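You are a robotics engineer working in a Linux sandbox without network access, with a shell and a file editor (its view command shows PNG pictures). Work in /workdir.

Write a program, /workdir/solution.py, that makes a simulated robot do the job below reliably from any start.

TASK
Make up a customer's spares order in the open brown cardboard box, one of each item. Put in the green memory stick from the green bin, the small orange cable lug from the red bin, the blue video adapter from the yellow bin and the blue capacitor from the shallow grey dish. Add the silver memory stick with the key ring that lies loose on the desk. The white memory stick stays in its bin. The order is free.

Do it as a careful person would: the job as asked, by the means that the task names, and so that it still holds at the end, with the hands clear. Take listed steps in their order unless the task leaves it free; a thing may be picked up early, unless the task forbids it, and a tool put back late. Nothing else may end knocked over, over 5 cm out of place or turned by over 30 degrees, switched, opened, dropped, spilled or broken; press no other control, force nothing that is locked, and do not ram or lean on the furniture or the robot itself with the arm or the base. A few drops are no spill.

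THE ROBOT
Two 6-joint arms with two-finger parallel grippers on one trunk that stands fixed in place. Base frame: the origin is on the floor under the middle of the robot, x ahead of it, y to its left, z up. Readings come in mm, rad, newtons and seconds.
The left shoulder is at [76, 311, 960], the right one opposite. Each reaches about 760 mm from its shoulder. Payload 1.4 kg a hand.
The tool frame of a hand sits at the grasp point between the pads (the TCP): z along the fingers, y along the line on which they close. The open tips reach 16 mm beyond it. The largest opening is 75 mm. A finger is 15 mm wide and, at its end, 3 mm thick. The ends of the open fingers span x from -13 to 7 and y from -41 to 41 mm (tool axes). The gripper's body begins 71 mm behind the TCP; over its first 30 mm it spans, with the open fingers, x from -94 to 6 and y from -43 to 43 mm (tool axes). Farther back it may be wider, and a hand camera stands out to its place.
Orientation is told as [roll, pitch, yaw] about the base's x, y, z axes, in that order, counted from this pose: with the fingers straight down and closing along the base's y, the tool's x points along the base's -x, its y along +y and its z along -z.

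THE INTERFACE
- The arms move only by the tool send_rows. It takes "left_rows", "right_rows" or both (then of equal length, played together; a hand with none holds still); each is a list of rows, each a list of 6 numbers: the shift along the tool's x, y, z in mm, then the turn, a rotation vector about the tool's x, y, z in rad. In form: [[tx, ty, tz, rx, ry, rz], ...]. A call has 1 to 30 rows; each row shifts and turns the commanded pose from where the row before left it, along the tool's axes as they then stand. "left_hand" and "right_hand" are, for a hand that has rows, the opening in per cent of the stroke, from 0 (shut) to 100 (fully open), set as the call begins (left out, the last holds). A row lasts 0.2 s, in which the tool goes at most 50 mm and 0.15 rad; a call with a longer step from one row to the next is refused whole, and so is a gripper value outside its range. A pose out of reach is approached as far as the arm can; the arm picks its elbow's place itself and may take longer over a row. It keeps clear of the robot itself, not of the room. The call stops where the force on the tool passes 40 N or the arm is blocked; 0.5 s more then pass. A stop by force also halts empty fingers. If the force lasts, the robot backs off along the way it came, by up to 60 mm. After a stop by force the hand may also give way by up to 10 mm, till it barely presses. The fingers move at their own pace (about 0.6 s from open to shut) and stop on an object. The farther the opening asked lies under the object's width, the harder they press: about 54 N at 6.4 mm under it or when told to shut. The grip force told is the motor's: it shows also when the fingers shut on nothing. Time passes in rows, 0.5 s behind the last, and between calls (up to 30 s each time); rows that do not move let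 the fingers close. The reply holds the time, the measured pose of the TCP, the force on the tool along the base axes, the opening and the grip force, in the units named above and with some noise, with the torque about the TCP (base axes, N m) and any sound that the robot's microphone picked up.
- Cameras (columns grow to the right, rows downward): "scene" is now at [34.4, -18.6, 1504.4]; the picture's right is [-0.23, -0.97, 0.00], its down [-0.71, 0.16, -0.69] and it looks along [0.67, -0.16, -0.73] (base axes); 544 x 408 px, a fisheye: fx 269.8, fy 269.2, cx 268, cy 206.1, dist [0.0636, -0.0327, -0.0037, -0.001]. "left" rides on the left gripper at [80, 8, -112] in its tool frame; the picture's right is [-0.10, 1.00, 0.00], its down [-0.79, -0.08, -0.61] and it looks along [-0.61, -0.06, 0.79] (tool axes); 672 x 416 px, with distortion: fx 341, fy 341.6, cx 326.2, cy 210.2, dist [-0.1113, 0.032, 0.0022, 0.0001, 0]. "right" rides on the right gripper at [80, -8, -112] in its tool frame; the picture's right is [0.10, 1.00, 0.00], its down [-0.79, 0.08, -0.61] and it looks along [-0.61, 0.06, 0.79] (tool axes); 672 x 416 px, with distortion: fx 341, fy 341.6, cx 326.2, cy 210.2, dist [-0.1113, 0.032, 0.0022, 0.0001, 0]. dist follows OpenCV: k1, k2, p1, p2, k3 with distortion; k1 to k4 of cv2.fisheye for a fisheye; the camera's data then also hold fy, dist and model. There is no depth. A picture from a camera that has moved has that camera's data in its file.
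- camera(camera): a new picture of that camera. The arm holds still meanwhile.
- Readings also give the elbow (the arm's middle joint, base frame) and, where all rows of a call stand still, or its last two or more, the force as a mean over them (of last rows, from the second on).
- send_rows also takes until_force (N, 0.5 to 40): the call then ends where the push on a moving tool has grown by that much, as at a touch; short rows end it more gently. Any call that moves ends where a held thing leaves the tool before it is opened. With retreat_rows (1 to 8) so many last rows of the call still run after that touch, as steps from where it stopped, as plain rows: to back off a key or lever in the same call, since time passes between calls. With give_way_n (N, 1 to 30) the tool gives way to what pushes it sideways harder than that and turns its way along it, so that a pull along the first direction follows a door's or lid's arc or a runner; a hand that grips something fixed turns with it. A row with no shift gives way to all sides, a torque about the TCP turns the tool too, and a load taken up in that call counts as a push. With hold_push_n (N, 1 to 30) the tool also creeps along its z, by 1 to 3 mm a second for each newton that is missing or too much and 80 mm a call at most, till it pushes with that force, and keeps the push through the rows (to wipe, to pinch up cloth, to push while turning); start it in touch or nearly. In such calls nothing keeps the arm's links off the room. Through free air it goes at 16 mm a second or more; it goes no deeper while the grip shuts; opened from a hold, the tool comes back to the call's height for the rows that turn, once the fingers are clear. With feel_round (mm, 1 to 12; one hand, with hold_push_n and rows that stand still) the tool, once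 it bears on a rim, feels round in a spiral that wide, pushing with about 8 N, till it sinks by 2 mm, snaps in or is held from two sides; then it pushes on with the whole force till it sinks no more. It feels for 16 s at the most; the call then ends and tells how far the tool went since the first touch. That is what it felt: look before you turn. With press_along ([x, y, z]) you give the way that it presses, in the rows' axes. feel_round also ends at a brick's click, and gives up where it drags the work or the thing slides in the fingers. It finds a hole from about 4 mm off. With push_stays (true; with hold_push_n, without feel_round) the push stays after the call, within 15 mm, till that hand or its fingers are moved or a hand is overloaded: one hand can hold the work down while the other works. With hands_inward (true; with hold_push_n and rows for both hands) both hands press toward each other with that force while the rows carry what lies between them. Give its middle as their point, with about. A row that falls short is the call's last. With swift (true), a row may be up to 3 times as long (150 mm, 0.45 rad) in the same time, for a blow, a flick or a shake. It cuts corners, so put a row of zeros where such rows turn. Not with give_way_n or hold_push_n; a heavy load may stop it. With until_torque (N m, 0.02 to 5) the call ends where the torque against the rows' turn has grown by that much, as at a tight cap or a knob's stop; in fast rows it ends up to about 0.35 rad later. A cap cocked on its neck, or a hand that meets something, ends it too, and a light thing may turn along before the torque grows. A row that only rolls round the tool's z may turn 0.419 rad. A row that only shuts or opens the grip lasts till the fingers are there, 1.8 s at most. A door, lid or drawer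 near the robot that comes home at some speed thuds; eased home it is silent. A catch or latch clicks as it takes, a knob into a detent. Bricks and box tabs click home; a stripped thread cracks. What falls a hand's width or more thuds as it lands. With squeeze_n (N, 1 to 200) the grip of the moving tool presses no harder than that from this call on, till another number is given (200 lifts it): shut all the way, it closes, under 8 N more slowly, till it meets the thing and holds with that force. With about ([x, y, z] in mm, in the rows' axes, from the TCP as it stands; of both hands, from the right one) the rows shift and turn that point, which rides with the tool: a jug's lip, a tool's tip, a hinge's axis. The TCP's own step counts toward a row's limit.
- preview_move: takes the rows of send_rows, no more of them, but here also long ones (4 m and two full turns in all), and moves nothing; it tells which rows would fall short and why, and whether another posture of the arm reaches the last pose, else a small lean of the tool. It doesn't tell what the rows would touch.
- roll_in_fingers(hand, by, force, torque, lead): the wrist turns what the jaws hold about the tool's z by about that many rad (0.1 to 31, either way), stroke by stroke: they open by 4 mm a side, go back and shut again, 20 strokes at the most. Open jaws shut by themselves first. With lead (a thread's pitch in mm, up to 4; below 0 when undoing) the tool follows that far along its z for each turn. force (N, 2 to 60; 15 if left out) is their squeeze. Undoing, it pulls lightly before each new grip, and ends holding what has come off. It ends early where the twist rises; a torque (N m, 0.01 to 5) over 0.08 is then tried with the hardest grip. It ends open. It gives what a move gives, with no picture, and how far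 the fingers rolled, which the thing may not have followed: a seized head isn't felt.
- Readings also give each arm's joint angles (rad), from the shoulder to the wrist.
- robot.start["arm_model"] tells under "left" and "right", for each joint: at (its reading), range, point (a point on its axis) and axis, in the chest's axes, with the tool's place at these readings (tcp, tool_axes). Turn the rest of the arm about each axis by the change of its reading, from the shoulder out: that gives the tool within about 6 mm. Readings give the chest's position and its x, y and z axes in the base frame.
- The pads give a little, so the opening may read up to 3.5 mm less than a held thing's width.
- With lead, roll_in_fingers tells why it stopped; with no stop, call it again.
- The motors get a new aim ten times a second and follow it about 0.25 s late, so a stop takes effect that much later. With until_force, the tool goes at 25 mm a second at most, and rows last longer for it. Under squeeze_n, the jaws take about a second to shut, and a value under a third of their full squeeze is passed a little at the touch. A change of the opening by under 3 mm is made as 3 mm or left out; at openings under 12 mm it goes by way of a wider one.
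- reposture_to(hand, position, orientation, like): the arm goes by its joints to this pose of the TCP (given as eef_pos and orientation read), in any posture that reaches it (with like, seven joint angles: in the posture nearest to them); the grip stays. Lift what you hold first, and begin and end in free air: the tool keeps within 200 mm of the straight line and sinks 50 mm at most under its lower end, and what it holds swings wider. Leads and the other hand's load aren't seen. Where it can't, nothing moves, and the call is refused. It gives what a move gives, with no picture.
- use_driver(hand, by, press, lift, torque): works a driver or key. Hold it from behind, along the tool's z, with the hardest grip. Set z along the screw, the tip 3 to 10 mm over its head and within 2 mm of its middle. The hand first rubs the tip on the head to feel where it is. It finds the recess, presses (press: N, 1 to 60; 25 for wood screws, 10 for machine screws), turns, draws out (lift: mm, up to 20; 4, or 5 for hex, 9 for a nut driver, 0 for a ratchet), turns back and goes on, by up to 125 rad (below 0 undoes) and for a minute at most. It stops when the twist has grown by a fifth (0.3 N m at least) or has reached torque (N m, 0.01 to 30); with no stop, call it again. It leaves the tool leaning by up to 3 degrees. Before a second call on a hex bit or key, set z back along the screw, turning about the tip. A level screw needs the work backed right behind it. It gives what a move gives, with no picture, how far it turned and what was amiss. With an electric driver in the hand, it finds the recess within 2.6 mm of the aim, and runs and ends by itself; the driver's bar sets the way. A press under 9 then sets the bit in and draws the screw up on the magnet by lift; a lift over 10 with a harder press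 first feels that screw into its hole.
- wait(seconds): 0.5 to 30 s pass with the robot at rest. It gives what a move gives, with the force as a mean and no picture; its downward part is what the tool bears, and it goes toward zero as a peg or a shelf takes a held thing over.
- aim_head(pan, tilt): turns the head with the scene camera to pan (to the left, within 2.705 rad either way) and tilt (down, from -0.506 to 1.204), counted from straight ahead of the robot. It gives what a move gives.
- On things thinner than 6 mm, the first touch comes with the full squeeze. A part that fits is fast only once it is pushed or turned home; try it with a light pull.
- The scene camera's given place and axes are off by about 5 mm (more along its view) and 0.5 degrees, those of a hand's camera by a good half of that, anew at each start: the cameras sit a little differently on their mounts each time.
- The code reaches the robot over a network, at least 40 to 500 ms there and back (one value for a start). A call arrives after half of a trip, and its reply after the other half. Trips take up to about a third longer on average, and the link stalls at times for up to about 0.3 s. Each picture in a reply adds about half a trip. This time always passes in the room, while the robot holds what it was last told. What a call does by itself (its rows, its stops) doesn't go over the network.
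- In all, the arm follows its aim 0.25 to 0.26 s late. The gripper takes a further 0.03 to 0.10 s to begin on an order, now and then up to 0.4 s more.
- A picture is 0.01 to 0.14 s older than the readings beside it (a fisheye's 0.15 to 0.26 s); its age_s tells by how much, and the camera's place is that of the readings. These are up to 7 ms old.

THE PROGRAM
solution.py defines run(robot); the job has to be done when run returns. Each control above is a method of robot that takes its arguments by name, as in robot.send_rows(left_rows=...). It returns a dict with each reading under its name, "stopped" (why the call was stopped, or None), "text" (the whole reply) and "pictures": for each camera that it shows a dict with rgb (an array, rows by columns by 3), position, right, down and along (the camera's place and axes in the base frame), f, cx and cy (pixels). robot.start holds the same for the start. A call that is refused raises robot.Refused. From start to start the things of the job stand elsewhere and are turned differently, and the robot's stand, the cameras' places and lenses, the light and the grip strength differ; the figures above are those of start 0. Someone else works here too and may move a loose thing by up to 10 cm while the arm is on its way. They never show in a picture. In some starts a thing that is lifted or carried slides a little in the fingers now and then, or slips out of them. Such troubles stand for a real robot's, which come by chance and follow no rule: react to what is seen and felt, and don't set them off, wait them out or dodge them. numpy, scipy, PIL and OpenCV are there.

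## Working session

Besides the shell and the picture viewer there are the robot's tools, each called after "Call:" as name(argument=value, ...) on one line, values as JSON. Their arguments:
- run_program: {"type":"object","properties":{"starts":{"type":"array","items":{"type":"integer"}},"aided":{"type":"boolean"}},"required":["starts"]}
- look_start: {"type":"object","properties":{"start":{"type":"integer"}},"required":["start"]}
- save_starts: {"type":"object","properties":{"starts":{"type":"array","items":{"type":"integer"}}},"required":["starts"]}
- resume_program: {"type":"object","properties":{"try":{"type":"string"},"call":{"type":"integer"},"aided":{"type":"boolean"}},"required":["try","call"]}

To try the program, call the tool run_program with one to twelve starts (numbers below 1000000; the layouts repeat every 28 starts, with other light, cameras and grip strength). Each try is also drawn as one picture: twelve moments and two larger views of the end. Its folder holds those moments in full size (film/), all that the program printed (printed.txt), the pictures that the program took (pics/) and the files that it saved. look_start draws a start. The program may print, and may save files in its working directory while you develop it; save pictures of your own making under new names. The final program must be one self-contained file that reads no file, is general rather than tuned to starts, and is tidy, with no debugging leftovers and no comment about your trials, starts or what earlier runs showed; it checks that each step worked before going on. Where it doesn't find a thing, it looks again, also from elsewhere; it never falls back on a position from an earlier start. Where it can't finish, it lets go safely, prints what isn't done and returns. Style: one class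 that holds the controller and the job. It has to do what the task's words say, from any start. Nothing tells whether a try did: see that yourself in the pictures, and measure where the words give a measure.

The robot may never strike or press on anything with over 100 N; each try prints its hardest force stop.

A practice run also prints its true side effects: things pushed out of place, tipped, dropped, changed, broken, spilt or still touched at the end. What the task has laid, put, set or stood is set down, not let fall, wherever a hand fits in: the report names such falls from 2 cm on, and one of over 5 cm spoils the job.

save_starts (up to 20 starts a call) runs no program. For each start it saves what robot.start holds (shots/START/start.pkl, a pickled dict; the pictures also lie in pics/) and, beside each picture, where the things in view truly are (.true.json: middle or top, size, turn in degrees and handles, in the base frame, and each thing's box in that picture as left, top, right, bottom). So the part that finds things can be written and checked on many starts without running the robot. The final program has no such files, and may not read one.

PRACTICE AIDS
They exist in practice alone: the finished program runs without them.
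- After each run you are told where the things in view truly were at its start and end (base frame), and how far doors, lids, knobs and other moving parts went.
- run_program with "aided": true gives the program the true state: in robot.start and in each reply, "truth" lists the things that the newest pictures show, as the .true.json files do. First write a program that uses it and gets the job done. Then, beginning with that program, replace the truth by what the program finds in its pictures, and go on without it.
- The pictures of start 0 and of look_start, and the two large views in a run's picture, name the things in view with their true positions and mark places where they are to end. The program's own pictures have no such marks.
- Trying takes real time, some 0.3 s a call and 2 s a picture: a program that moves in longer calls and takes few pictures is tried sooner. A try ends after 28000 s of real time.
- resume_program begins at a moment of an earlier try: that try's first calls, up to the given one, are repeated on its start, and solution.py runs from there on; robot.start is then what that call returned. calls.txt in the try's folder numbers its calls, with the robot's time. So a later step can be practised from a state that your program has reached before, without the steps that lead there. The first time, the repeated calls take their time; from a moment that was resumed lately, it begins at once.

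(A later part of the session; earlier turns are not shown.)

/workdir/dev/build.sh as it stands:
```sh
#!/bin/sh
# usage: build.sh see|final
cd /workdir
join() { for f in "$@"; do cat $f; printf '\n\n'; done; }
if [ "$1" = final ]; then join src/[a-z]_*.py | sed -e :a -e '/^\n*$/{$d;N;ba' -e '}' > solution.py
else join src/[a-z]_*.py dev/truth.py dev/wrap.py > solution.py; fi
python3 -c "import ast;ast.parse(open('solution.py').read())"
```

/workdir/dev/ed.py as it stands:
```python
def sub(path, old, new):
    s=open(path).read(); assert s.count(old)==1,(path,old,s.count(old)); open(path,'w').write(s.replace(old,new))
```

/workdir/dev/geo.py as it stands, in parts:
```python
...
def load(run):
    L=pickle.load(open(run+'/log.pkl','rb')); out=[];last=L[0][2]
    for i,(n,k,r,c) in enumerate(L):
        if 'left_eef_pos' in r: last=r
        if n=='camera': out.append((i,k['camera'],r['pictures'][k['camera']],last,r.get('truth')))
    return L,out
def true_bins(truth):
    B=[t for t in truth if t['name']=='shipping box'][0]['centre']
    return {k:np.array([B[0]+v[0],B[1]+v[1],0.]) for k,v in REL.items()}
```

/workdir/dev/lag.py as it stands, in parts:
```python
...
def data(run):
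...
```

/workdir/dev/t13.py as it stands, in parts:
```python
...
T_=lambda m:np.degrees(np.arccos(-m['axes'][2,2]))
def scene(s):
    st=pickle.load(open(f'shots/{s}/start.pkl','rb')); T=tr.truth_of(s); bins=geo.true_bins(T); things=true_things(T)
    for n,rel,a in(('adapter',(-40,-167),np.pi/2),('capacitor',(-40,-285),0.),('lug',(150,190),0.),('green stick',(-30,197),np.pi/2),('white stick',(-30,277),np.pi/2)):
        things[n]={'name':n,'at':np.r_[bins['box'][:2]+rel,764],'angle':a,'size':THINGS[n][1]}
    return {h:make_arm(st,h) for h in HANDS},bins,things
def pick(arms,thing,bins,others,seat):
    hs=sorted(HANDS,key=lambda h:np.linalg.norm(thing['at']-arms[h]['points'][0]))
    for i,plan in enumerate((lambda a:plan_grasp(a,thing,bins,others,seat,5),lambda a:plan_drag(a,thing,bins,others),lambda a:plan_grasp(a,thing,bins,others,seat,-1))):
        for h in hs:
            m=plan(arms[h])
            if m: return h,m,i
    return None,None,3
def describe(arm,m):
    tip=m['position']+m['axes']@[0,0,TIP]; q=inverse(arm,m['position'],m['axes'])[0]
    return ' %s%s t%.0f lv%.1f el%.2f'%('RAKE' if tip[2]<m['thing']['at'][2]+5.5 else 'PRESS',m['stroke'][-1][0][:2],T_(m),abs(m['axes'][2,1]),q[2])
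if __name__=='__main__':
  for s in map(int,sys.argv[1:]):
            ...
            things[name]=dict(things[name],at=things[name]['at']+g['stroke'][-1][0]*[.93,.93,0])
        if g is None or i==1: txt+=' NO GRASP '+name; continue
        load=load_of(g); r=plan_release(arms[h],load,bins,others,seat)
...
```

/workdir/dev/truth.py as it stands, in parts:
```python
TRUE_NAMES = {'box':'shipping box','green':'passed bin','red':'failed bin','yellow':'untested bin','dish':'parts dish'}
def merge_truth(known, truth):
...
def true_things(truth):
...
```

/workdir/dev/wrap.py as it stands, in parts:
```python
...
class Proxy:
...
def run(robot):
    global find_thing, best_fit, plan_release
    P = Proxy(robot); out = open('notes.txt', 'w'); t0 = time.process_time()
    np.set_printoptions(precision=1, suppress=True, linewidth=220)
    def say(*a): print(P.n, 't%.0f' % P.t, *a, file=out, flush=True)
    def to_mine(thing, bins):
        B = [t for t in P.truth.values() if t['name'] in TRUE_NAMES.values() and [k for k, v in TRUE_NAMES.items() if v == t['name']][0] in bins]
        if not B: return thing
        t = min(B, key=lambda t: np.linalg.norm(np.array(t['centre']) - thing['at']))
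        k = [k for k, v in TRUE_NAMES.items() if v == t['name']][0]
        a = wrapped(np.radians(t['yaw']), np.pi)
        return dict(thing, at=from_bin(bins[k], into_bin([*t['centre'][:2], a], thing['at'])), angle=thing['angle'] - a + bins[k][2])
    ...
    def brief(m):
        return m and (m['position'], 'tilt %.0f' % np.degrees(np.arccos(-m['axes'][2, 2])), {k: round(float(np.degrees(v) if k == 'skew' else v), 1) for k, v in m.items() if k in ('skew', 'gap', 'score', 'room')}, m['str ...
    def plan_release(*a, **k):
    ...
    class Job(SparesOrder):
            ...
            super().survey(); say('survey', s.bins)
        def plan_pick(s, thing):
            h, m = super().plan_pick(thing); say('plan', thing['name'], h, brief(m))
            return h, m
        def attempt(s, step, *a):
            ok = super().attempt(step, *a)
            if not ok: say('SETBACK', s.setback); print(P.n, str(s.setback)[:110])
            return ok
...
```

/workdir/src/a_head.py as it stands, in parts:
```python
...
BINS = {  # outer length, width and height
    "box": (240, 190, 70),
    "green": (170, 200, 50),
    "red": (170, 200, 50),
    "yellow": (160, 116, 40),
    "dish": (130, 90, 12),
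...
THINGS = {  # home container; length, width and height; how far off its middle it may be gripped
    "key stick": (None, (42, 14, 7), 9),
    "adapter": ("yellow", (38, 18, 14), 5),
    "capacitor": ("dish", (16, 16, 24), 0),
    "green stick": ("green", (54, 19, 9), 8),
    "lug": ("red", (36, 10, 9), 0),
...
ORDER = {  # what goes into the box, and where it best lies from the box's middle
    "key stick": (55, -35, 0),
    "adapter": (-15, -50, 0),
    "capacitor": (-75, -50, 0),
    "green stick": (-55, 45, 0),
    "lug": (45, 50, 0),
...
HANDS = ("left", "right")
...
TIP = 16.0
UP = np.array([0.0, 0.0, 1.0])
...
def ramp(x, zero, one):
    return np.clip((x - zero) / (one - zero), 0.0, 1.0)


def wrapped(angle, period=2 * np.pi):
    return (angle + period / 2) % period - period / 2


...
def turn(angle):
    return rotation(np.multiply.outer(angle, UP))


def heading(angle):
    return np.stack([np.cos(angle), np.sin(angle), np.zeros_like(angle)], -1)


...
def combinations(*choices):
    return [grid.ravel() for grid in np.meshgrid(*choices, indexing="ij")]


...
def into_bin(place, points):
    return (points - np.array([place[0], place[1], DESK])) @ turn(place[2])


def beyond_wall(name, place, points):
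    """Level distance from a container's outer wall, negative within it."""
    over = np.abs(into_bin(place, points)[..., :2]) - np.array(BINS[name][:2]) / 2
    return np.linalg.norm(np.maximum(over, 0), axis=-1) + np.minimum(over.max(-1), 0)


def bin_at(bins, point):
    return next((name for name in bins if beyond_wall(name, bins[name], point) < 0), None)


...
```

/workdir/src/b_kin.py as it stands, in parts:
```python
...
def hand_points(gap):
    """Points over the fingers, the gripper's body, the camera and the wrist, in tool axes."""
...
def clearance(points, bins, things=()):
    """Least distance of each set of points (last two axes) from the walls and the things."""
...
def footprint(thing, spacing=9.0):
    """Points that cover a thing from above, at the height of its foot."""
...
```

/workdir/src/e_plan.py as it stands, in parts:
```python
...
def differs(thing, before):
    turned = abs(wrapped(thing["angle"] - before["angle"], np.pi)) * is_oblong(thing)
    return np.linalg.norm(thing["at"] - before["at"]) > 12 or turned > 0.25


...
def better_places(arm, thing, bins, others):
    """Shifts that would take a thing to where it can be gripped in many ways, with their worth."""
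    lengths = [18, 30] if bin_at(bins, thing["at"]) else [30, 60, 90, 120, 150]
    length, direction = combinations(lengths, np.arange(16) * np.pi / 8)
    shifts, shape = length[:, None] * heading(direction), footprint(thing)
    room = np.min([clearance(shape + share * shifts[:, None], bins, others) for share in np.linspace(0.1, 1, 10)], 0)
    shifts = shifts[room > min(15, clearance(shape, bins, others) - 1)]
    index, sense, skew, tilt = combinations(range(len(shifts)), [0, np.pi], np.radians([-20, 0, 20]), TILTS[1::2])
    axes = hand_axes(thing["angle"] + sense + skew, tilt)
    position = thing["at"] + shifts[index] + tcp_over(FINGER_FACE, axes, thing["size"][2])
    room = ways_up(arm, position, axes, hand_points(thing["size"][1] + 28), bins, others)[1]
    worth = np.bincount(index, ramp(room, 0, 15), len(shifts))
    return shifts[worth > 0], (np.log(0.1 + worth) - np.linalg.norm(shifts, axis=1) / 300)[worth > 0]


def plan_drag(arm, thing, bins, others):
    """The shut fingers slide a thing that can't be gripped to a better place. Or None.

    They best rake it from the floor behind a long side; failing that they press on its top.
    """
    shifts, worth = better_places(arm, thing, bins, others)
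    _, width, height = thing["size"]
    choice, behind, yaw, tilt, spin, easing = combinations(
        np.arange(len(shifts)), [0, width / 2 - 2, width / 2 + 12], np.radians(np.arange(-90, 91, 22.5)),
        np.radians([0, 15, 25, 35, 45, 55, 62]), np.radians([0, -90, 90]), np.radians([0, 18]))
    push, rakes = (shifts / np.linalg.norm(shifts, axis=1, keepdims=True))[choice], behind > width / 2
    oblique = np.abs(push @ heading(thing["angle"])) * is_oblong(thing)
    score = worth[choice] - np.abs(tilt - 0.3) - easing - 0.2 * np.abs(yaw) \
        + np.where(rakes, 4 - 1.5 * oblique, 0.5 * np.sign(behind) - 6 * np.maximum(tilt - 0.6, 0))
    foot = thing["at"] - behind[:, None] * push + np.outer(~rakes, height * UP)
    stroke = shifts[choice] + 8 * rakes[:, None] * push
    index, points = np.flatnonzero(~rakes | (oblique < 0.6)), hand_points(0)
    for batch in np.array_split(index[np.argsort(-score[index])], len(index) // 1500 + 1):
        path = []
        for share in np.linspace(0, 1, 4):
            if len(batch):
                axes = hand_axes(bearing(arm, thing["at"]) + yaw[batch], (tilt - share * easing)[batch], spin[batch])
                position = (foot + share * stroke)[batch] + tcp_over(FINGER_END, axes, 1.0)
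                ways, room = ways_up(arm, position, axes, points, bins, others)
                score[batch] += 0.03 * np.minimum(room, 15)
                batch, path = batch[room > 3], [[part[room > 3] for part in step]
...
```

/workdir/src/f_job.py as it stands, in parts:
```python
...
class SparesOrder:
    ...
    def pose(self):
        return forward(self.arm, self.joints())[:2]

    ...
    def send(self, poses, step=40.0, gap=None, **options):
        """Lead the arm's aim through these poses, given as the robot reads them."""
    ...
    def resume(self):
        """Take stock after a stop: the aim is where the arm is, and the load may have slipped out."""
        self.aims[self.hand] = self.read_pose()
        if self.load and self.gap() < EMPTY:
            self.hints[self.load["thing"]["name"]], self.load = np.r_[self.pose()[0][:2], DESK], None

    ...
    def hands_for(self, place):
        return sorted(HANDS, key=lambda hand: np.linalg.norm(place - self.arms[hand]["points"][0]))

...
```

View /workdir/view/c.png

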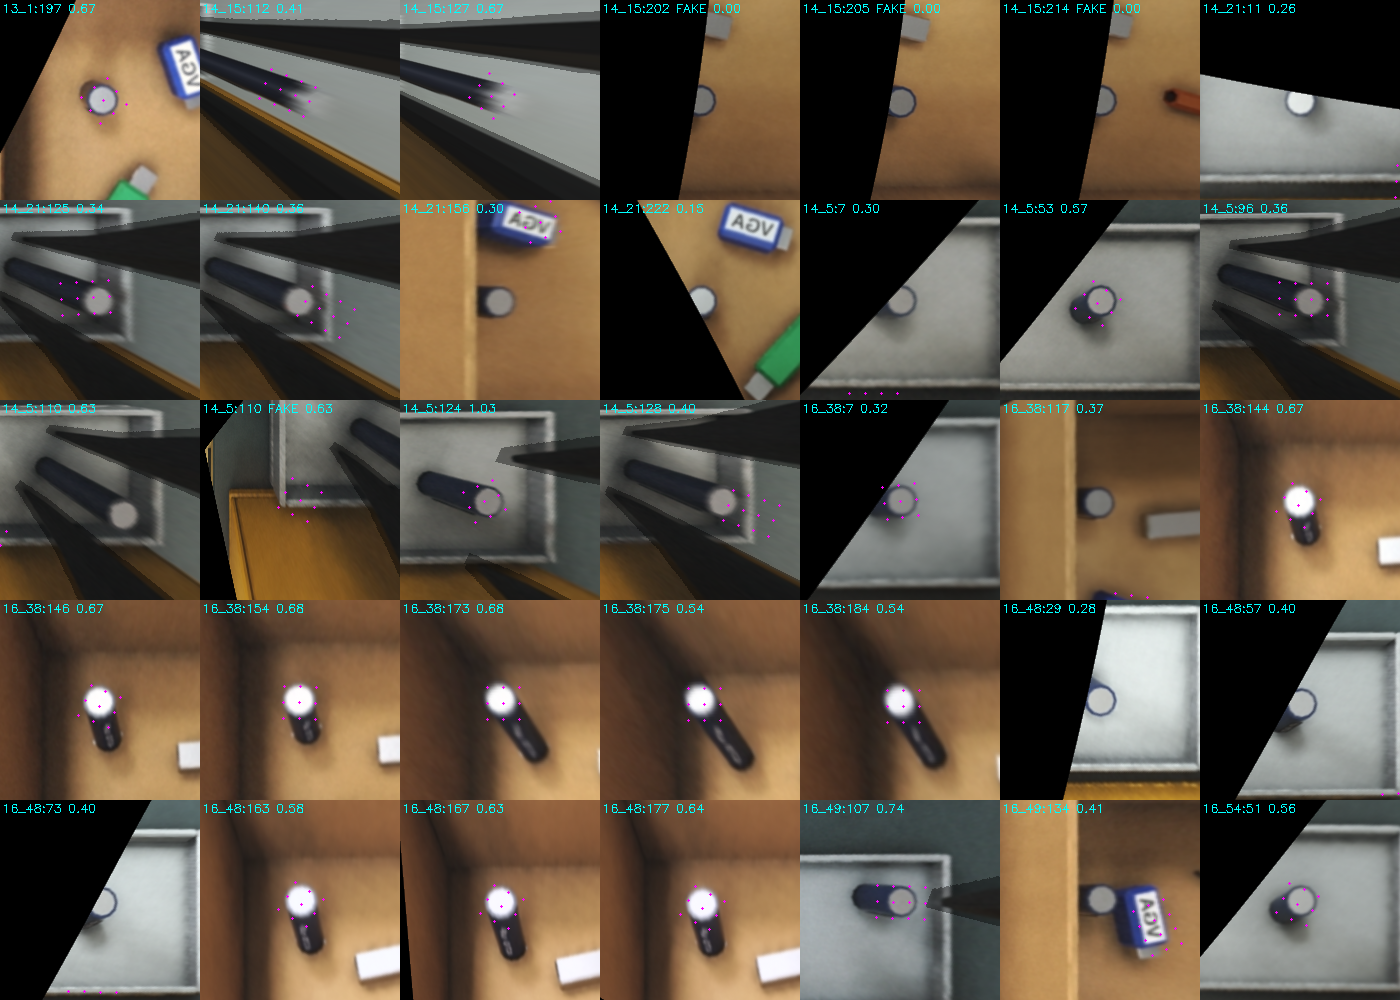

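View /workdir/view/g.png

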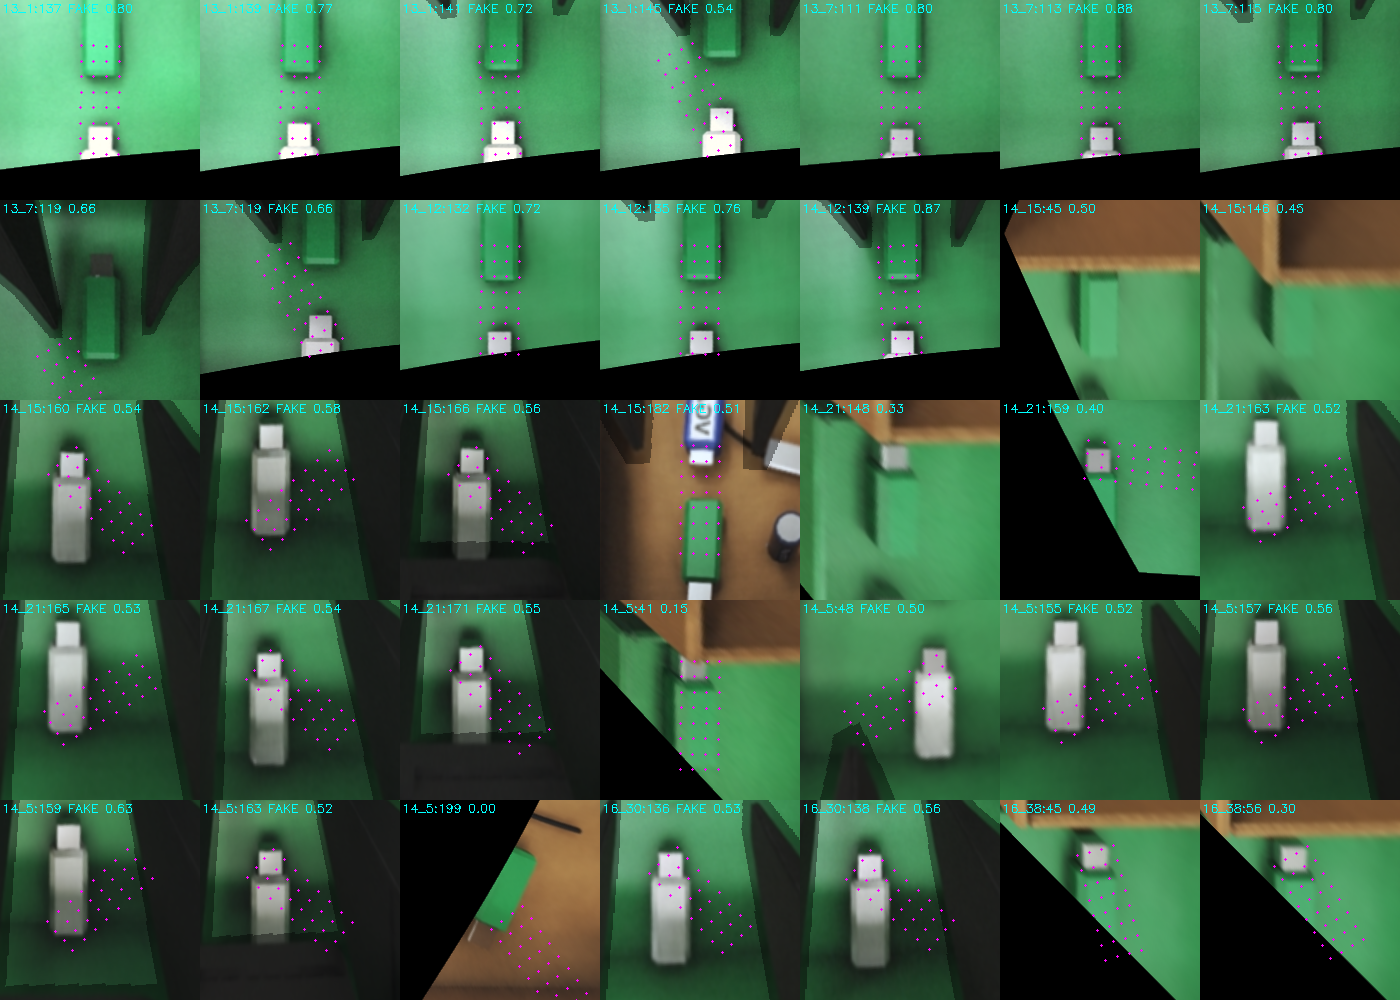

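```bash
cd /workdir; cat > dev/moves.py <<'E'
exec(open('dev/data.py').read())
import geo
np.set_printoptions(precision=0,suppress=True,linewidth=200)
for run in sys.argv[1:]:
    L=pickle.load(open(run+'/log.pkl','rb')); known={}; n=0; prev={}; touched=set(); pos={}; low={}
    for e in L[1:]:
        if e[0]=='note': continue
        n+=1; r=e[2]
        for h in HANDS:
            if h+'_eef_pos' in r: pos[h]=np.array(r[h+'_eef_pos'])
        if 'truth' not in r: continue
        merge_truth(known,r['truth']); T=true_things(known)
        for k,t in T.items():
            if any(np.linalg.norm(p-t['at'])<45 for p in pos.values()): touched.add(k)
            if k in prev and k not in touched and np.linalg.norm(t['at']-prev[k]['at'])>6:
                bins=geo.true_bins(list(known.values())); b=bin_at(bins,t['at'])
                print(run[5:],n,k,t['at']-prev[k]['at'],'turn',int(np.degrees(wrapped(t['angle']-prev[k]['angle']))),b,'wall gap %.0f'%(-beyond_wall(b,bins[b],footprint(t)).max()-4) if b else t['at'])
            prev[k]=t
        for k in TRUE_NAMES.values():
            if k in known:
                c=np.array(known[k]['centre']); low.setdefault(k,[c,c]); low[k][1]=c
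    print(run[5:],'bins moved',{k:int(np.linalg.norm(v[1]-v[0])) for k,v in low.items() if np.linalg.norm(v[1]-v[0])>2})
E
python3 dev/moves.py runs/01[346]_* | grep -v "{}"
```

```text
014_start10 bins moved {'untested bin': 3}
014_start15 19 key stick [-23. -50.   0.] turn 6 None [ 669. -177.  760.]
014_start15 bins moved {'parts dish': 10, 'untested bin': 2}
014_start20 bins moved {'parts dish': 2}
014_start21 19 key stick [-66.  17.   0.] turn 2 None [640. -46. 760.]
014_start21 bins moved {'parts dish': 6}
014_start5 bins moved {'parts dish': 33}
016_start49 106 capacitor [ 22. -21.   0.] turn 0 dish wall gap 11
016_start54 54 adapter [44. 26.  0.] turn 0 yellow wall gap 6
016_start54 bins moved {'untested bin': 7}
016_start55 17 adapter [-25.  16.   0.] turn 0 yellow wall gap 16
```

```bash
cd /workdir; python3 - <<'E'
import sys; sys.path.insert(0,'dev')
from ed import sub
sub('src/e_plan.py','''> 12 or turned > 0.25''','''> 12 or turned > 0.25 or thing["size"] != before["size"]''')
E
cat > dev/t37.py <<'E'
exec(open('dev/t13.py').read().split("if __name__")[0])
rng=np.random.default_rng(int(sys.argv[1])); t0=time.time(); out=[]
while time.time()-t0<float(sys.argv[2]):
    s=rng.integers(28); arms,bins,things=scene(s); name=rng.choice(sys.argv[3].split(',') if len(sys.argv)>3 else ['adapter','capacitor','green stick','lug']); t=things[name]; home=THINGS[name][0]
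    others=[v for k,v in things.items() if k!=name]
    while True:
        d=rng.uniform(25,100)*heading(rng.uniform(0,7)); u=dict(t,at=t['at']+d); gap=-beyond_wall(home,bins[home],footprint(u)).max()-4
        if 2<gap<25 and clearance(footprint(u),{},others)>2: break
    seat=np.r_[bins['box'][:2],764]+ORDER[name]
    own=into_bin(bins[home],footprint(u))[:,:2]; half=np.array(BINS[home][:2])/2-4
    gaps=np.r_[half-own.max(0),half+own.min(0)]
    txt='%2d %s %-5s '%(s,bins['box'][:2],name[:5])+' '.join('%s%.0f'%(k,g) for k,g in zip(('far','left','near','right'),gaps) if g<25)+':'
    for k in range(3):
        h,g,i=pick(arms,u,bins,others,seat)
        if i!=1: break
        txt+=describe(arms[h],g); u=dict(u,at=u['at']+g['stroke'][-1][0]*.8)
    if g is None or i==1: txt+=' NO GRASP'
    else: txt+=' %s%s gap%.0f t%.0f r%.0f'%('TIGHT ' if i else '',h[0].upper(),g['gap'],T_(g),g['room'])
    print(txt.replace('. ',' ').replace('.]',']'),flush=True)
E
export OMP_NUM_THREADS=1 OPENBLAS_NUM_THREADS=1; (python3 dev/t37.py 1 400 > /tmp/a.txt 2>&1 &  python3 dev/t37.py 2 400 > /tmp/b.txt 2>&1; wait); cat /tmp/a.txt /tmp/b.txt > /tmp/c.txt; for n in adapt capac green lug; do echo $n $(grep -c $n /tmp/c.txt) rake $(grep $n /tmp/c.txt | grep -c RAKE) press $(grep $n /tmp/c.txt | grep -c PRESS) none $(grep $n /tmp/c.txt | grep -c "NO GR"); done; grep "PRESS\|NO GR\|TIGHT" /tmp/c.txt | sort -k4,5 | cut -c1-130 | head -50
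```

```text
adapt 79 rake 0 press 3 none 0
capac 79 rake 0 press 0 none 0
green 94 rake 1 press 15 none 0
lug 92 rake 14 press 20 none 11
11 [420  80] adapt far10 left20: PRESS[-28 -11] t15 lv0.3 el1.86 R gap46 t7 r9
 6 [420  80] adapt far12 left19: PRESS[-28 -11] t15 lv0.3 el1.78 R gap46 t7 r11
15 [520 130] adapt far12 left19: PRESS[-28 -11] t15 lv0.3 el1.13 R gap46 t30 r12
10 [470 130] green far12 left25: PRESS[-21 -21] t15 lv0.3 el1.74 L gap47 t12 r6
 1 [470  80] green far13 right12: PRESS[-28  11] t15 lv0.3 el1.76 L gap47 t0 r9
 4 [470  30] green far13 left20: PRESS[-21 -21] t15 lv0.3 el1.80 L gap47 t35 r5
22 [470  30] green far14 left14: PRESS[-21 -21] t15 lv0.3 el1.81 L gap47 t30 r6
 1 [470  80] green far17 right15: PRESS[-28  11] t15 lv0.3 el1.78 L gap47 t0 r11
 7 [420  80] green far3 left14: PRESS[-28 -11] t15 lv0.3 el2.01 L gap35 t0 r8
10 [470 130] green far3: PRESS[-30   0] t15 lv0.3 el1.75 L gap47 t30 r5
12 [470  30] green far3: PRESS[-28 -11] t15 lv0.3 el1.76 L gap47 t40 r5
15 [520 130] green far3: PRESS[-30   0] t15 lv0.3 el1.46 L gap47 t30 r6
12 [470  30] green far4 right19: PRESS[-30   0] t15 lv0.3 el1.70 L gap47 t25 r6
13 [470 130] green far6 left16: PRESS[-21 -21] t25 lv0.4 el1.94 L gap35 t0 r5
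 6 [420  80] green far7 left18: PRESS[-21 -21] t15 lv0.3 el2.01 L gap35 t0 r7
 8 [420  80] green left14: PRESS[  0 -30] t0 lv0.0 el2.15 L gap47 t0 r9
19 [420  80] green left15: PRESS[  0 -30] t15 lv0.3 el2.22 L gap47 t0 r10
 3 [470 130] green near17 right15: PRESS[28 11] t15 lv0.0 el2.19 L gap47 t0 r11
10 [470 130] lug   far11: RAKE[ 0 38] t25 lv0.4 el0.90 RAKE[ 0 26] t25 lv0.4 el0.90 RAKE[  0 -26] t25 lv0.4 el0.85 NO GRASP
15 [520 130] lug   far11: RAKE[ 0 26] t35 lv0.6 el0.77 RAKE[  0 -26] t35 lv0.6 el0.87 RAKE[ 0 26] t35 lv0.6 el0.77 NO GRASP
 3 [470 130] lug   far13 right8: PRESS[-30   0] t25 lv0.4 el0.85 PRESS[-11  28] t25 lv0.4 el1.13 L gap38 t25 r6
 8 [420  80] lug   far14 right14: PRESS[-21  21] t15 lv0.3 el0.89 L gap38 t20 r5
 0 [520  80] lug   far17: PRESS[-30   0] t35 lv0.6 el0.78 L gap38 t35 r5
25 [470 130] lug   far18 right14: PRESS[-21  21] t25 lv0.4 el0.93 L gap38 t30 r7
15 [520 130] lug   far19: RAKE[ 0 26] t35 lv0.6 el0.89 RAKE[ 0 26] t35 lv0.6 el0.96 RAKE[ 0 26] t35 lv0.6 el0.95 NO GRASP
22 [470  30] lug   far22 right10: PRESS[-21  21] t25 lv0.4 el0.81 L gap26 t30 r7
12 [470  30] lug   far3: RAKE[ 0 26] t35 lv0.6 el1.15 RAKE[ 0 26] t25 lv0.4 el0.87 RAKE[  0 -26] t25 lv0.4 el0.79 NO GRASP
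 9 [470  30] lug   far4: RAKE[ 0 26] t35 lv0.6 el1.11 RAKE[ 0 38] t25 lv0.4 el0.82 RAKE[ 0 26] t25 lv0.4 el0.88 NO GRASP
18 [470 130] lug   far4: RAKE[ 0 26] t25 lv0.4 el0.93 RAKE[  0 -26] t25 lv0.4 el0.86 RAKE[ 0 26] t25 lv0.4 el0.93 NO GRASP
 7 [420  80] lug   far6 right15: PRESS[-11  28] t15 lv0.3 el0.81 L gap38 t20 r11
10 [470 130] lug   far7 right8: PRESS[-30   0] t25 lv0.4 el0.77 L gap38 t30 r5
 4 [470  30] lug   far8: RAKE[ 0 26] t25 lv0.4 el0.81 RAKE[  0 -26] t25 lv0.4 el0.87 RAKE[ 0 26] t25 lv0.4 el0.81 NO GRASP
27 [470  30] lug   far8: RAKE[ 0 26] t25 lv0.4 el0.90 RAKE[ 0 26] t25 lv0.4 el0.81 RAKE[  0 -26] t25 lv0.4 el0.87 NO GRASP
 4 [470  30] lug   far9: RAKE[ 0 26] t25 lv0.4 el0.90 RAKE[ 0 26] t25 lv0.4 el0.81 RAKE[  0 -26] t25 lv0.4 el0.87 NO GRASP
 9 [470  30] lug   far9: RAKE[  0 -26] t25 lv0.4 el0.87 RAKE[ 0 26] t25 lv0.4 el0.80 RAKE[  0 -26] t25 lv0.4 el0.87 NO GRASP
15 [520 130] lug   far9: RAKE[ 0 26] t35 lv0.6 el0.74 RAKE[  0 -26] t35 lv0.6 el0.84 RAKE[ 0 26] t35 lv0.6 el0.74 NO GRASP
25 [470 130] lug   near15 right15: PRESS[11 28] t15 lv0.3 el1.38 L gap38 t14 r9
22 [470  30] lug   near9 right17: PRESS[11 28] t15 lv0.0 el0.90 L gap38 t14 r10
18 [470 130] lug   right10: PRESS[-11  28] t15 lv0.3 el1.07 L gap38 t14 r6
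21 [470 130] lug   right10: PRESS[-11  28] t25 lv0.4 el1.11 L gap38 t25 r5
12 [470  30] lug   right11: PRESS[-11  28] t25 lv0.4 el1.05 L gap38 t25 r6
 9 [470  30] lug   right14: PRESS[ 0 30] t15 lv0.3 el1.12 L gap38 t20 r11
 1 [470  80] lug   right15: PRESS[-11  28] t25 lv0.4 el1.00 L gap38 t30 r11
27 [470  30] lug   right15: PRESS[11 28] t15 lv0.3 el1.08 L gap38 t20 r10
 5 [470 130] lug   right16: PRESS[ 0 30] t15 lv0.3 el0.99 L gap38 t20 r13
17 [420 130] lug   right17: PRESS[-11  28] t15 lv0.3 el1.10 L gap38 t14 r10
12 [470  30] lug   right18: PRESS[-11  28] t25 lv0.4 el1.13 L gap38 t25 r13
21 [470 130] lug   right19: PRESS[-11  28] t25 lv0.4 el1.13 L gap38 t25 r15
26 [470 130] lug   right9: PRESS[-11  28] t15 lv0.3 el1.01 L gap38 t20 r5
```

```bash
cd /workdir; python3 - <<'E'
import sys; sys.path.insert(0,'dev')
from ed import sub
sub('src/e_plan.py','ramp(room, 0, 15), len(shifts))','ramp(room, 5, 15), len(shifts))')
sub('src/e_plan.py','lengths = [18, 30] if','lengths = [18, 30, 45] if')
sub('src/e_plan.py','''(np.log(0.1 + worth) - np.linalg.norm(shifts, axis=1) / 300)[worth > 0]''','''np.log(worth[worth > 0]) - np.linalg.norm(shifts[worth > 0], axis=1) / 150''')
s=open('src/e_plan.py').read()
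a,b=s.index('    They best rake it'),s.index('    for batch in np.array_split(index[np.argsort(-score[index])], len(index) // 1500')
s=s[:a]+'''    They best rake it from the floor behind it; failing that they press on its top.
    """
    shifts, worth = better_places(arm, thing, bins, others)
    choice, beyond, yaw, tilt, spin, easing = combinations(
        np.arange(len(shifts)), [-7, -2, 6, 12], np.radians(np.arange(-90, 91, 22.5)),
        np.radians([0, 15, 25, 35, 45, 55, 62]), np.radians([0, -90, 90]), np.radians([0, 18]))
    push, rakes = (shifts / np.linalg.norm(shifts, axis=1, keepdims=True))[choice], beyond > 0
    along, across = np.abs(push @ turn(thing["angle"]))[:, :2].T
    length, width, height = thing["size"]
    rear = 0.5 / np.maximum(along / length, across / width)
    foot = thing["at"] - (rear + beyond)[:, None] * push + np.outer(~rakes, height * UP)
    stroke = shifts[choice] + np.maximum(beyond - 3, 0)[:, None] * push
    score = worth[choice] - np.abs(tilt - 0.3) - easing - 0.2 * np.abs(yaw) \\
        + np.where(rakes, 2 + beyond / 12 - along, -np.abs(rear + beyond - 8) / 10 - 6 * np.maximum(tilt - 0.6, 0))
    index, points = np.flatnonzero(~rakes | (np.minimum(along, across) < 0.6)), hand_points(0)
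'''+s[b:]
open('src/e_plan.py','w').write(s)
E
export OMP_NUM_THREADS=1 OPENBLAS_NUM_THREADS=1; (python3 dev/t37.py 1 280 lug > /tmp/a.txt 2>&1 &  python3 dev/t13.py 1 2 6 10 12 13 15 20 21 26 27 > /tmp/b.txt 2>&1; wait); cut -d'|' -f1,2 /tmp/b.txt; grep -c . /tmp/a.txt; grep "PRESS\|NO GR\|TIGHT\|RAKE" /tmp/a.txt | sort -k4,5 | cut -c1-130 | head -40
```

```text
 1 [470  80] RAKE[-147  -61] t45 lv0.7 el1.08 |keyR t25 s0 r17>t25 
 2 [420 130] RAKE[-91 -91] t45 lv0.7 el0.86 |keyR t35 s8 r21>t35 
 6 [420  80] RAKE[-147  -61] t35 lv0.6 el0.86 |keyR t14 s0 r24>t14 
10 [470 130] RAKE[ -49 -119] t45 lv0.7 el0.71 |keyR t35 s16 r18>t35 
12 [470  30] RAKE[-147  -61] t35 lv0.6 el0.76 |keyR t14 s0 r19>t14 
13 [470 130] RAKE[-159    0] t35 lv0.6 el0.78 |keyR t40 s0 r18>t47 
15 [520 130] RAKE[ -61 -147] t35 lv0.6 el0.80 |keyR t30 s0 r19>t52 
20 [520  80] RAKE[-112 -112] t45 lv0.7 el0.81 |keyR t25 s0 r19>t25 
21 [470 130] RAKE[-112 -112] t45 lv0.7 el0.70 |keyR t25 s16 r15>t40 
26 [470 130] RAKE[ -61 -147] t45 lv0.7 el1.03 |keyR t30 s0 r25>t45 
27 [470  30] RAKE[   0 -123] t35 lv0.6 el0.92 |keyR t30 s0 r12>t30 
180
23 [470  80] lug   far10 right20: RAKE[-44  18] t35 lv0.6 el1.07 L gap38 t25 r8
 4 [470  30] lug   far10: RAKE[-44 -18] t35 lv0.6 el1.07 L gap38 t30 r17
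18 [470 130] lug   far10: RAKE[-44  18] t25 lv0.4 el0.61 L gap38 t30 r17
10 [470 130] lug   far11: RAKE[-44  18] t25 lv0.4 el0.63 L gap38 t30 r18
12 [470  30] lug   far11: RAKE[-44  18] t25 lv0.4 el0.75 L gap38 t30 r18
15 [520 130] lug   far11: RAKE[-40  18] t45 lv0.7 el0.97 L gap38 t35 r8
13 [470 130] lug   far12: RAKE[-44 -18] t25 lv0.4 el0.67 L gap38 t30 r18
16 [470  30] lug   far12: RAKE[-44  18] t25 lv0.4 el0.69 L gap38 t30 r18
 0 [520  80] lug   far14 right14: PRESS[-32  32] t35 lv0.6 el0.65 RAKE[-21  50] t35 lv0.6 el0.99 L gap38 t45 r17
 3 [470 130] lug   far14: RAKE[-50  21] t35 lv0.6 el1.06 L gap38 t30 r18
16 [470  30] lug   far14: RAKE[-44  18] t25 lv0.4 el0.71 L gap38 t30 r19
18 [470 130] lug   far15: RAKE[-50 -21] t35 lv0.6 el1.01 L gap38 t25 r17
18 [470 130] lug   far18 right11: PRESS[-32  32] t25 lv0.4 el0.91 L gap38 t25 r10
15 [520 130] lug   far19: RAKE[-45 -20] t45 lv0.7 el0.92 L gap38 t35 r14
20 [520  80] lug   far22: RAKE[-44  18] t35 lv0.6 el0.61 L gap38 t45 r18
20 [520  80] lug   far23: RAKE[-45 -21] t45 lv0.7 el1.04 L gap38 t40 r18
18 [470 130] lug   far3 right3: TIGHT L gap38 t35 r1
 1 [470  80] lug   far3: PRESS[-42 -17] t25 lv0.4 el0.68 L gap38 t30 r13
10 [470 130] lug   far3: PRESS[-42 -17] t25 lv0.4 el0.66 L gap38 t30 r13
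13 [470 130] lug   far3: PRESS[-42 -17] t25 lv0.4 el0.80 L gap38 t30 r13
26 [470 130] lug   far3: PRESS[-42  17] t25 lv0.4 el0.68 L gap38 t30 r13
 2 [420 130] lug   far4 right19: RAKE[-18  44] t15 lv0.3 el0.82 L gap38 t25 r20
 1 [470  80] lug   far4: PRESS[-42  17] t25 lv0.4 el0.70 L gap38 t30 r14
26 [470 130] lug   far4: PRESS[-42  17] t25 lv0.4 el0.69 L gap38 t30 r14
23 [470  80] lug   far5 right17: PRESS[-42  17] t25 lv0.4 el0.63 L gap38 t25 r6
16 [470  30] lug   far5: PRESS[-42  17] t25 lv0.4 el0.82 L gap38 t30 r15
20 [520  80] lug   far7 right19: PRESS[-42  17] t45 lv0.7 el1.01 RAKE[-21  50] t35 lv0.6 el0.99 L gap38 t45 r17
 3 [470 130] lug   far7: RAKE[-40 -18] t55 lv0.8 el1.54 L gap38 t30 r17
 5 [470 130] lug   far7: PRESS[-42 -17] t25 lv0.4 el0.81 L gap38 t30 r16
13 [470 130] lug   far8 right20: RAKE[-44  18] t35 lv0.6 el1.10 L gap38 t25 r8
27 [470  30] lug   far8 right8: PRESS[-32  32] t25 lv0.4 el0.61 L gap38 t30 r7
 1 [470  80] lug   far8: RAKE[-44  18] t35 lv0.6 el1.09 L gap38 t30 r17
10 [470 130] lug   far8: RAKE[-44  18] t35 lv0.6 el1.06 L gap38 t30 r17
16 [470  30] lug   far8: RAKE[-44  18] t35 lv0.6 el1.04 L gap38 t30 r17
 3 [470 130] lug   far9: RAKE[-39 -18] t35 lv0.6 el1.08 L gap38 t30 r17
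 9 [470  30] lug   far9: RAKE[-44  18] t35 lv0.6 el1.08 L gap38 t25 r15
 9 [470  30] lug   far9: RAKE[-44  18] t35 lv0.6 el1.08 L gap38 t30 r17
12 [470  30] lug   far9: RAKE[-39  18] t35 lv0.6 el1.08 L gap38 t30 r17
13 [470 130] lug   far9: RAKE[-39 -18] t35 lv0.6 el1.07 L gap38 t30 r17
17 [420 130] lug   near12 right22: RAKE[18 44] t15 lv0.0 el1.46 L gap38 t7 r25
```

```bash
cd /workdir; python3 - <<'E'
import sys; sys.path.insert(0,'dev')
from ed import sub
sub('dev/wrap.py','''    global find_thing, best_fit, plan_release
''','''    global find_thing, best_fit, plan_release
    rng = np.random.default_rng(int(np.asarray(robot.start['pictures']['scene']['rgb']).sum()) % 100000); shoved, dropped = set(), set()
''')
sub('dev/wrap.py','''        def plan_pick(s, thing):
''','''        def send(s, poses, *a, **k):
            poses = list(poses); name = s.load and s.load['thing']['name']
            if name and name not in dropped and len(poses) > 3 and rng.random() < SLIP:
                dropped.add(name); super().send(poses[:rng.integers(1, len(poses))], *a, **k); h = s.hand
                say('DROP', name, s.pose()[0]); print(P.n, 'DROP', name)
                P.send_rows(**{h + '_rows': [[0] * 6] * 4, h + '_hand': 50}); P.send_rows(**{h + '_rows': [[0] * 6] * 2, h + '_hand': 0})
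                s.reading = P.wait(seconds=1.5); s.resume(); raise RuntimeError('slipped')
            super().send(poses, *a, **k)
        def plan_pick(s, thing):
            global better_places
            name, home = thing['name'], bin_at(s.bins, thing['at'])
            if name in SHOVE and name not in shoved and home:
                shoved.add(name); real = better_places
                for _ in range(3000):
                    d = rng.uniform(25, 100) * heading(rng.uniform(0, 7)); others = s.others(name)
                    if 2 < -beyond_wall(home, s.bins[home], footprint(thing) + d).max() - 4 < 10 and min(clearance(footprint(thing) + f * d, {}, others) for f in (.3, .6, 1)) > 8:
                        better_places = lambda *a: (d[None], np.zeros(1)); h = s.hands_for(thing['at'])[0]
                        m = plan_drag(s.arms[h], thing, s.bins, others); better_places = real
                        if m: say('SHOVE', name, d, brief(m)); return h, m
''')
sub('dev/wrap.py','''print(P.n, str(s.setback)[:110])''','''print(P.n, str(s.setback).replace('had to be dragged before it could be gripped', 'dragged')[:90])''')
sub('dev/build.sh','dev/truth.py dev/wrap.py','dev/cfg.py dev/truth.py dev/wrap.py')
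sub('dev/wrap.py','''m['stroke'][-1][0] if 'stroke' in m else '')''','''(m['stroke'][-1][0], 'tip z %.0f' % (m['position'] + m['axes'] @ [0, 0, TIP])[2]) if 'stroke' in m else '')''')
E
echo "SHOVE, SLIP = ('lug', 'green stick', 'adapter'), 0" > dev/cfg.py; sh dev/build.sh see
```

```text
(no output)
```

Call:
run_program(starts=[83,56,31,39,44], aided=true)

```text
start 83: the program ran to its end; ended at 430 s after 253 calls; force stops 0; side effects: passed bin was pushed out of place; failed bin was pushed out of place; picture: runs/017_start83/film.png
truly, at the start (base frame, mm): memory stick middle [440.0, 227.0, 768.0], turned 180.0 degrees; shipping box middle [470.0, 30.0, 795.0], turned 180.0 degrees; cable lug middle [620.0, 220.0, 769.0], turned -178.0 degrees; video adapter middle [430.0, -137.0, 771.0], turned 180.0 degrees; capacitor middle [430.0, -255.0, 776.0], turned 180.0 degrees; keyring memory stick middle [660.0, -70.0, 763.0], turned 58.0 degrees; untested bin middle [430.0, -140.0, 780.0], turned 180.0 degrees; parts dish middle [430.0, -255.0, 766.0], turned 180.0 degrees; memory stick middle [440.0, 307.0, 768.0], turned 180.0 degrees; passed bin middle [440.0, 240.0, 785.0], turned 180.0 degrees
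truly, at the end (base frame, mm): memory stick middle [415.0, 74.0, 768.0], turned -154.0 degrees; shipping box middle [471.0, 30.0, 795.0], turned 180.0 degrees; cable lug middle [555.0, 75.0, 769.0], turned 93.0 degrees; video adapter middle [442.0, -11.0, 771.0], turned 78.0 degrees; capacitor middle [390.0, 0.0, 776.0], turned 163.0 degrees; keyring memory stick middle [507.0, 48.0, 767.0], turned 175.0 degrees; parts dish middle [430.0, -255.0, 766.0], turned 180.0 degrees; memory stick middle [514.0, 317.0, 768.0], turned -179.0 degrees; passed bin middle [515.0, 250.0, 785.0], turned -179.0 degrees; untested bin middle [430.0, -140.0, 780.0], turned 180.0 degrees
truly, parts that move: aluminium laptop power button slides from 0 (shut) to 2 (open) mm: -0 at the start, -0 to -0 on the way, -0 at the end
27 the key stick dragged
74 the adapter dragged
150 the green stick dragged
162 a container isn't where it was
217 the lug dragged
The order is complete.
calls 253 time 430 cpu 75

start 56: the program ran to its end; ended at 499 s after 268 calls; force stops 0; side effects: failed bin was pushed out of place; shipping box was pushed out of place; passed bin was pushed out of place; picture: runs/017_start56/film.png
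truly, at the start (base frame, mm): memory stick middle [490.0, 277.0, 768.0], turned 180.0 degrees; shipping box middle [520.0, 80.0, 795.0], turned 180.0 degrees; video adapter middle [480.0, -87.0, 771.0], turned 180.0 degrees; keyring memory stick middle [626.0, -259.0, 763.0], turned -77.0 degrees; untested bin middle [480.0, -90.0, 780.0], turned 180.0 degrees; parts dish middle [480.0, -205.0, 766.0], turned 180.0 degrees; memory stick middle [490.0, 357.0, 768.0], turned 180.0 degrees; passed bin middle [490.0, 290.0, 785.0], turned 180.0 degrees
truly, at the end (base frame, mm): memory stick middle [569.0, 120.0, 768.0], turned -159.0 degrees; shipping box middle [579.0, 76.0, 795.0], turned -175.0 degrees; cable lug middle [636.0, 110.0, 769.0], turned 79.0 degrees; video adapter middle [536.0, 80.0, 771.0], turned 119.0 degrees; capacitor middle [515.0, 115.0, 776.0], turned -176.0 degrees; keyring memory stick middle [630.0, 41.0, 767.0], turned -80.0 degrees; memory stick middle [557.0, 361.0, 768.0], turned -179.0 degrees; passed bin middle [558.0, 294.0, 785.0], turned -179.0 degrees; parts dish middle [480.0, -205.0, 766.0], turned 180.0 degrees
truly, parts that move: aluminium laptop power button slides from 0 (shut) to 2 (open) mm: -0 at the start, -0 to -0 on the way, -0 at the end; aluminium laptop lid turns from 0 (shut) to 112 (open) degrees: 118.3 at the start, 118.3 to 118.3 on the way, 118.3 at the end
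65 the adapter dragged
69 a container isn't where it was
149 the green stick dragged
157 a container isn't where it was
206 the lug dragged
226 the lug dragged
The order is complete.
calls 268 time 498 cpu 101

start 31: the program ran to its end; ended at 382 s after 238 calls; force stops 0; side effects: failed bin was pushed out of place; passed bin was pushed out of place; picture: runs/017_start31/film.png
truly, at the start (base frame, mm): memory stick middle [440.0, 327.0, 768.0], turned 180.0 degrees; shipping box middle [470.0, 130.0, 795.0], turned 180.0 degrees; cable lug middle [620.0, 320.0, 769.0], turned -178.0 degrees; video adapter middle [430.0, -37.0, 771.0], turned 180.0 degrees; capacitor middle [430.0, -155.0, 776.0], turned 180.0 degrees; keyring memory stick middle [584.0, -191.0, 763.0], turned -58.0 degrees; untested bin middle [430.0, -40.0, 780.0], turned 180.0 degrees; parts dish middle [430.0, -155.0, 766.0], turned 180.0 degrees; memory stick middle [440.0, 407.0, 768.0], turned 180.0 degrees; passed bin middle [440.0, 340.0, 785.0], turned 180.0 degrees
truly, at the end (base frame, mm): memory stick middle [446.0, 153.0, 768.0], turned 37.0 degrees; shipping box middle [460.0, 108.0, 795.0], turned 175.0 degrees; cable lug middle [505.0, 150.0, 769.0], turned 77.0 degrees; video adapter middle [426.0, 81.0, 771.0], turned 142.0 degrees; capacitor middle [402.0, 109.0, 776.0], turned 158.0 degrees; keyring memory stick middle [505.0, 80.0, 767.0], turned -82.0 degrees; memory stick middle [372.0, 386.0, 768.0], turned -179.0 degrees; passed bin middle [373.0, 319.0, 785.0], turned -179.0 degrees; parts dish middle [430.0, -155.0, 766.0], turned 180.0 degrees; aluminium laptop middle [600.0, -580.0, 770.0], turned -90.0 degrees; failed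 bin middle [616.0, 290.0, 785.0], turned 173.0 degrees
truly, parts that move: aluminium laptop power button slides from 0 (shut) to 2 (open) mm: -0 at the start, -0 to -0 on the way, -0 at the end
65 the adapter dragged
142 the green stick dragged
146 a container isn't where it was
196 the lug dragged
200 a container isn't where it was
The order is complete.
calls 238 time 382 cpu 64

start 39: the program ran to its end; ended at 404 s after 245 calls; force stops 0; side effects: untested bin was pushed out of place; failed bin was pushed out of place; passed bin was pushed out of place; picture: runs/017_start39/film.png
truly, at the start (base frame, mm): memory stick middle [390.0, 277.0, 768.0], turned 180.0 degrees; shipping box middle [420.0, 80.0, 795.0], turned 180.0 degrees; cable lug middle [570.0, 270.0, 769.0], turned -178.0 degrees; video adapter middle [380.0, -87.0, 771.0], turned 180.0 degrees; capacitor middle [380.0, -205.0, 776.0], turned 180.0 degrees; keyring memory stick middle [639.0, -122.0, 763.0], turned 59.0 degrees; untested bin middle [380.0, -90.0, 780.0], turned 180.0 degrees; memory stick middle [390.0, 357.0, 768.0], turned 180.0 degrees; parts dish middle [380.0, -205.0, 766.0], turned 180.0 degrees; passed bin middle [390.0, 290.0, 785.0], turned 180.0 degrees; failed bin middle [570.0, 300.0, 785.0], turned 180.0 degrees
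truly, at the end (base frame, mm): memory stick middle [363.0, 131.0, 768.0], turned -148.0 degrees; shipping box middle [416.0, 87.0, 795.0], turned 179.0 degrees; cable lug middle [503.0, 126.0, 769.0], turned 57.0 degrees; video adapter middle [398.0, 49.0, 771.0], turned 166.0 degrees; capacitor middle [351.0, 51.0, 776.0], turned -166.0 degrees; keyring memory stick middle [452.0, 106.0, 767.0], turned -180.0 degrees; memory stick middle [459.0, 350.0, 768.0], turned 178.0 degrees; passed bin middle [457.0, 283.0, 785.0], turned 178.0 degrees; parts dish middle [380.0, -205.0, 766.0], turned 180.0 degrees; aluminium laptop middle [550.0, -630.0, 770.0], turned -90.0 degrees
truly, parts that move: aluminium laptop power button slides from 0 (shut) to 2 (open) mm: -0 at the start, -0 to -0 on the way, -0 at the end
55 the adapter dragged
59 a container isn't where it was
96 the capacitor isn't where it was
142 the green stick dragged
154 a container isn't where it was
203 the lug dragged
The order is complete.
calls 245 time 404 cpu 90

start 44: the program ran to its end; ended at 605 s after 364 calls; force stops 1, the hardest at 40 N; side effects: shipping box was pushed out of place; passed bin was pushed out of place; picture: runs/017_start44/film.png
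truly, at the start (base frame, mm): memory stick middle [440.0, 227.0, 768.0], turned 180.0 degrees; shipping box middle [470.0, 30.0, 795.0], turned 180.0 degrees; cable lug middle [620.0, 220.0, 769.0], turned -178.0 degrees; video adapter middle [430.0, -137.0, 771.0], turned 180.0 degrees; capacitor middle [430.0, -255.0, 776.0], turned 180.0 degrees; keyring memory stick middle [566.0, -214.0, 763.0], turned 16.0 degrees; untested bin middle [430.0, -140.0, 780.0], turned 180.0 degrees; passed bin middle [440.0, 240.0, 785.0], turned 180.0 degrees; parts dish middle [430.0, -255.0, 766.0], turned 180.0 degrees; memory stick middle [440.0, 307.0, 768.0], turned 180.0 degrees; failed bin middle [620.0, 250.0, 785.0], turned 180.0 degrees
truly, at the end (base frame, mm): memory stick middle [463.0, 66.0, 768.0], turned -73.0 degrees; shipping box middle [522.0, 28.0, 795.0], turned -175.0 degrees; cable lug middle [579.0, 78.0, 769.0], turned -127.0 degrees; video adapter middle [485.0, 9.0, 771.0], turned 126.0 degrees; capacitor middle [438.0, -21.0, 776.0], turned -178.0 degrees; keyring memory stick middle [575.0, -37.0, 767.0], turned -91.0 degrees; memory stick middle [379.0, 292.0, 768.0], turned -180.0 degrees; parts dish middle [429.0, -259.0, 766.0], turned 178.0 degrees; passed bin middle [379.0, 225.0, 785.0], turned -180.0 degrees; untested bin middle [460.0, -149.0, 780.0], turned 178.0 degrees
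truly, parts that move: aluminium laptop power button slides from 0 (shut) to 2 (open) mm: -0 at the start, -0 to -0 on the way, -0 at the end
71 the adapter dragged
105 the right arm stopped: stopped in row 5 (right hand): the arm was blocked (hand on somethi
195 the right arm stopped: stopped in row 5 (right hand): the force on the tool passed its lim
205 a container isn't where it was
264 the green stick dragged
268 a container isn't where it was
313 the lug dragged
The order is complete.
calls 364 time 605 cpu 97
```

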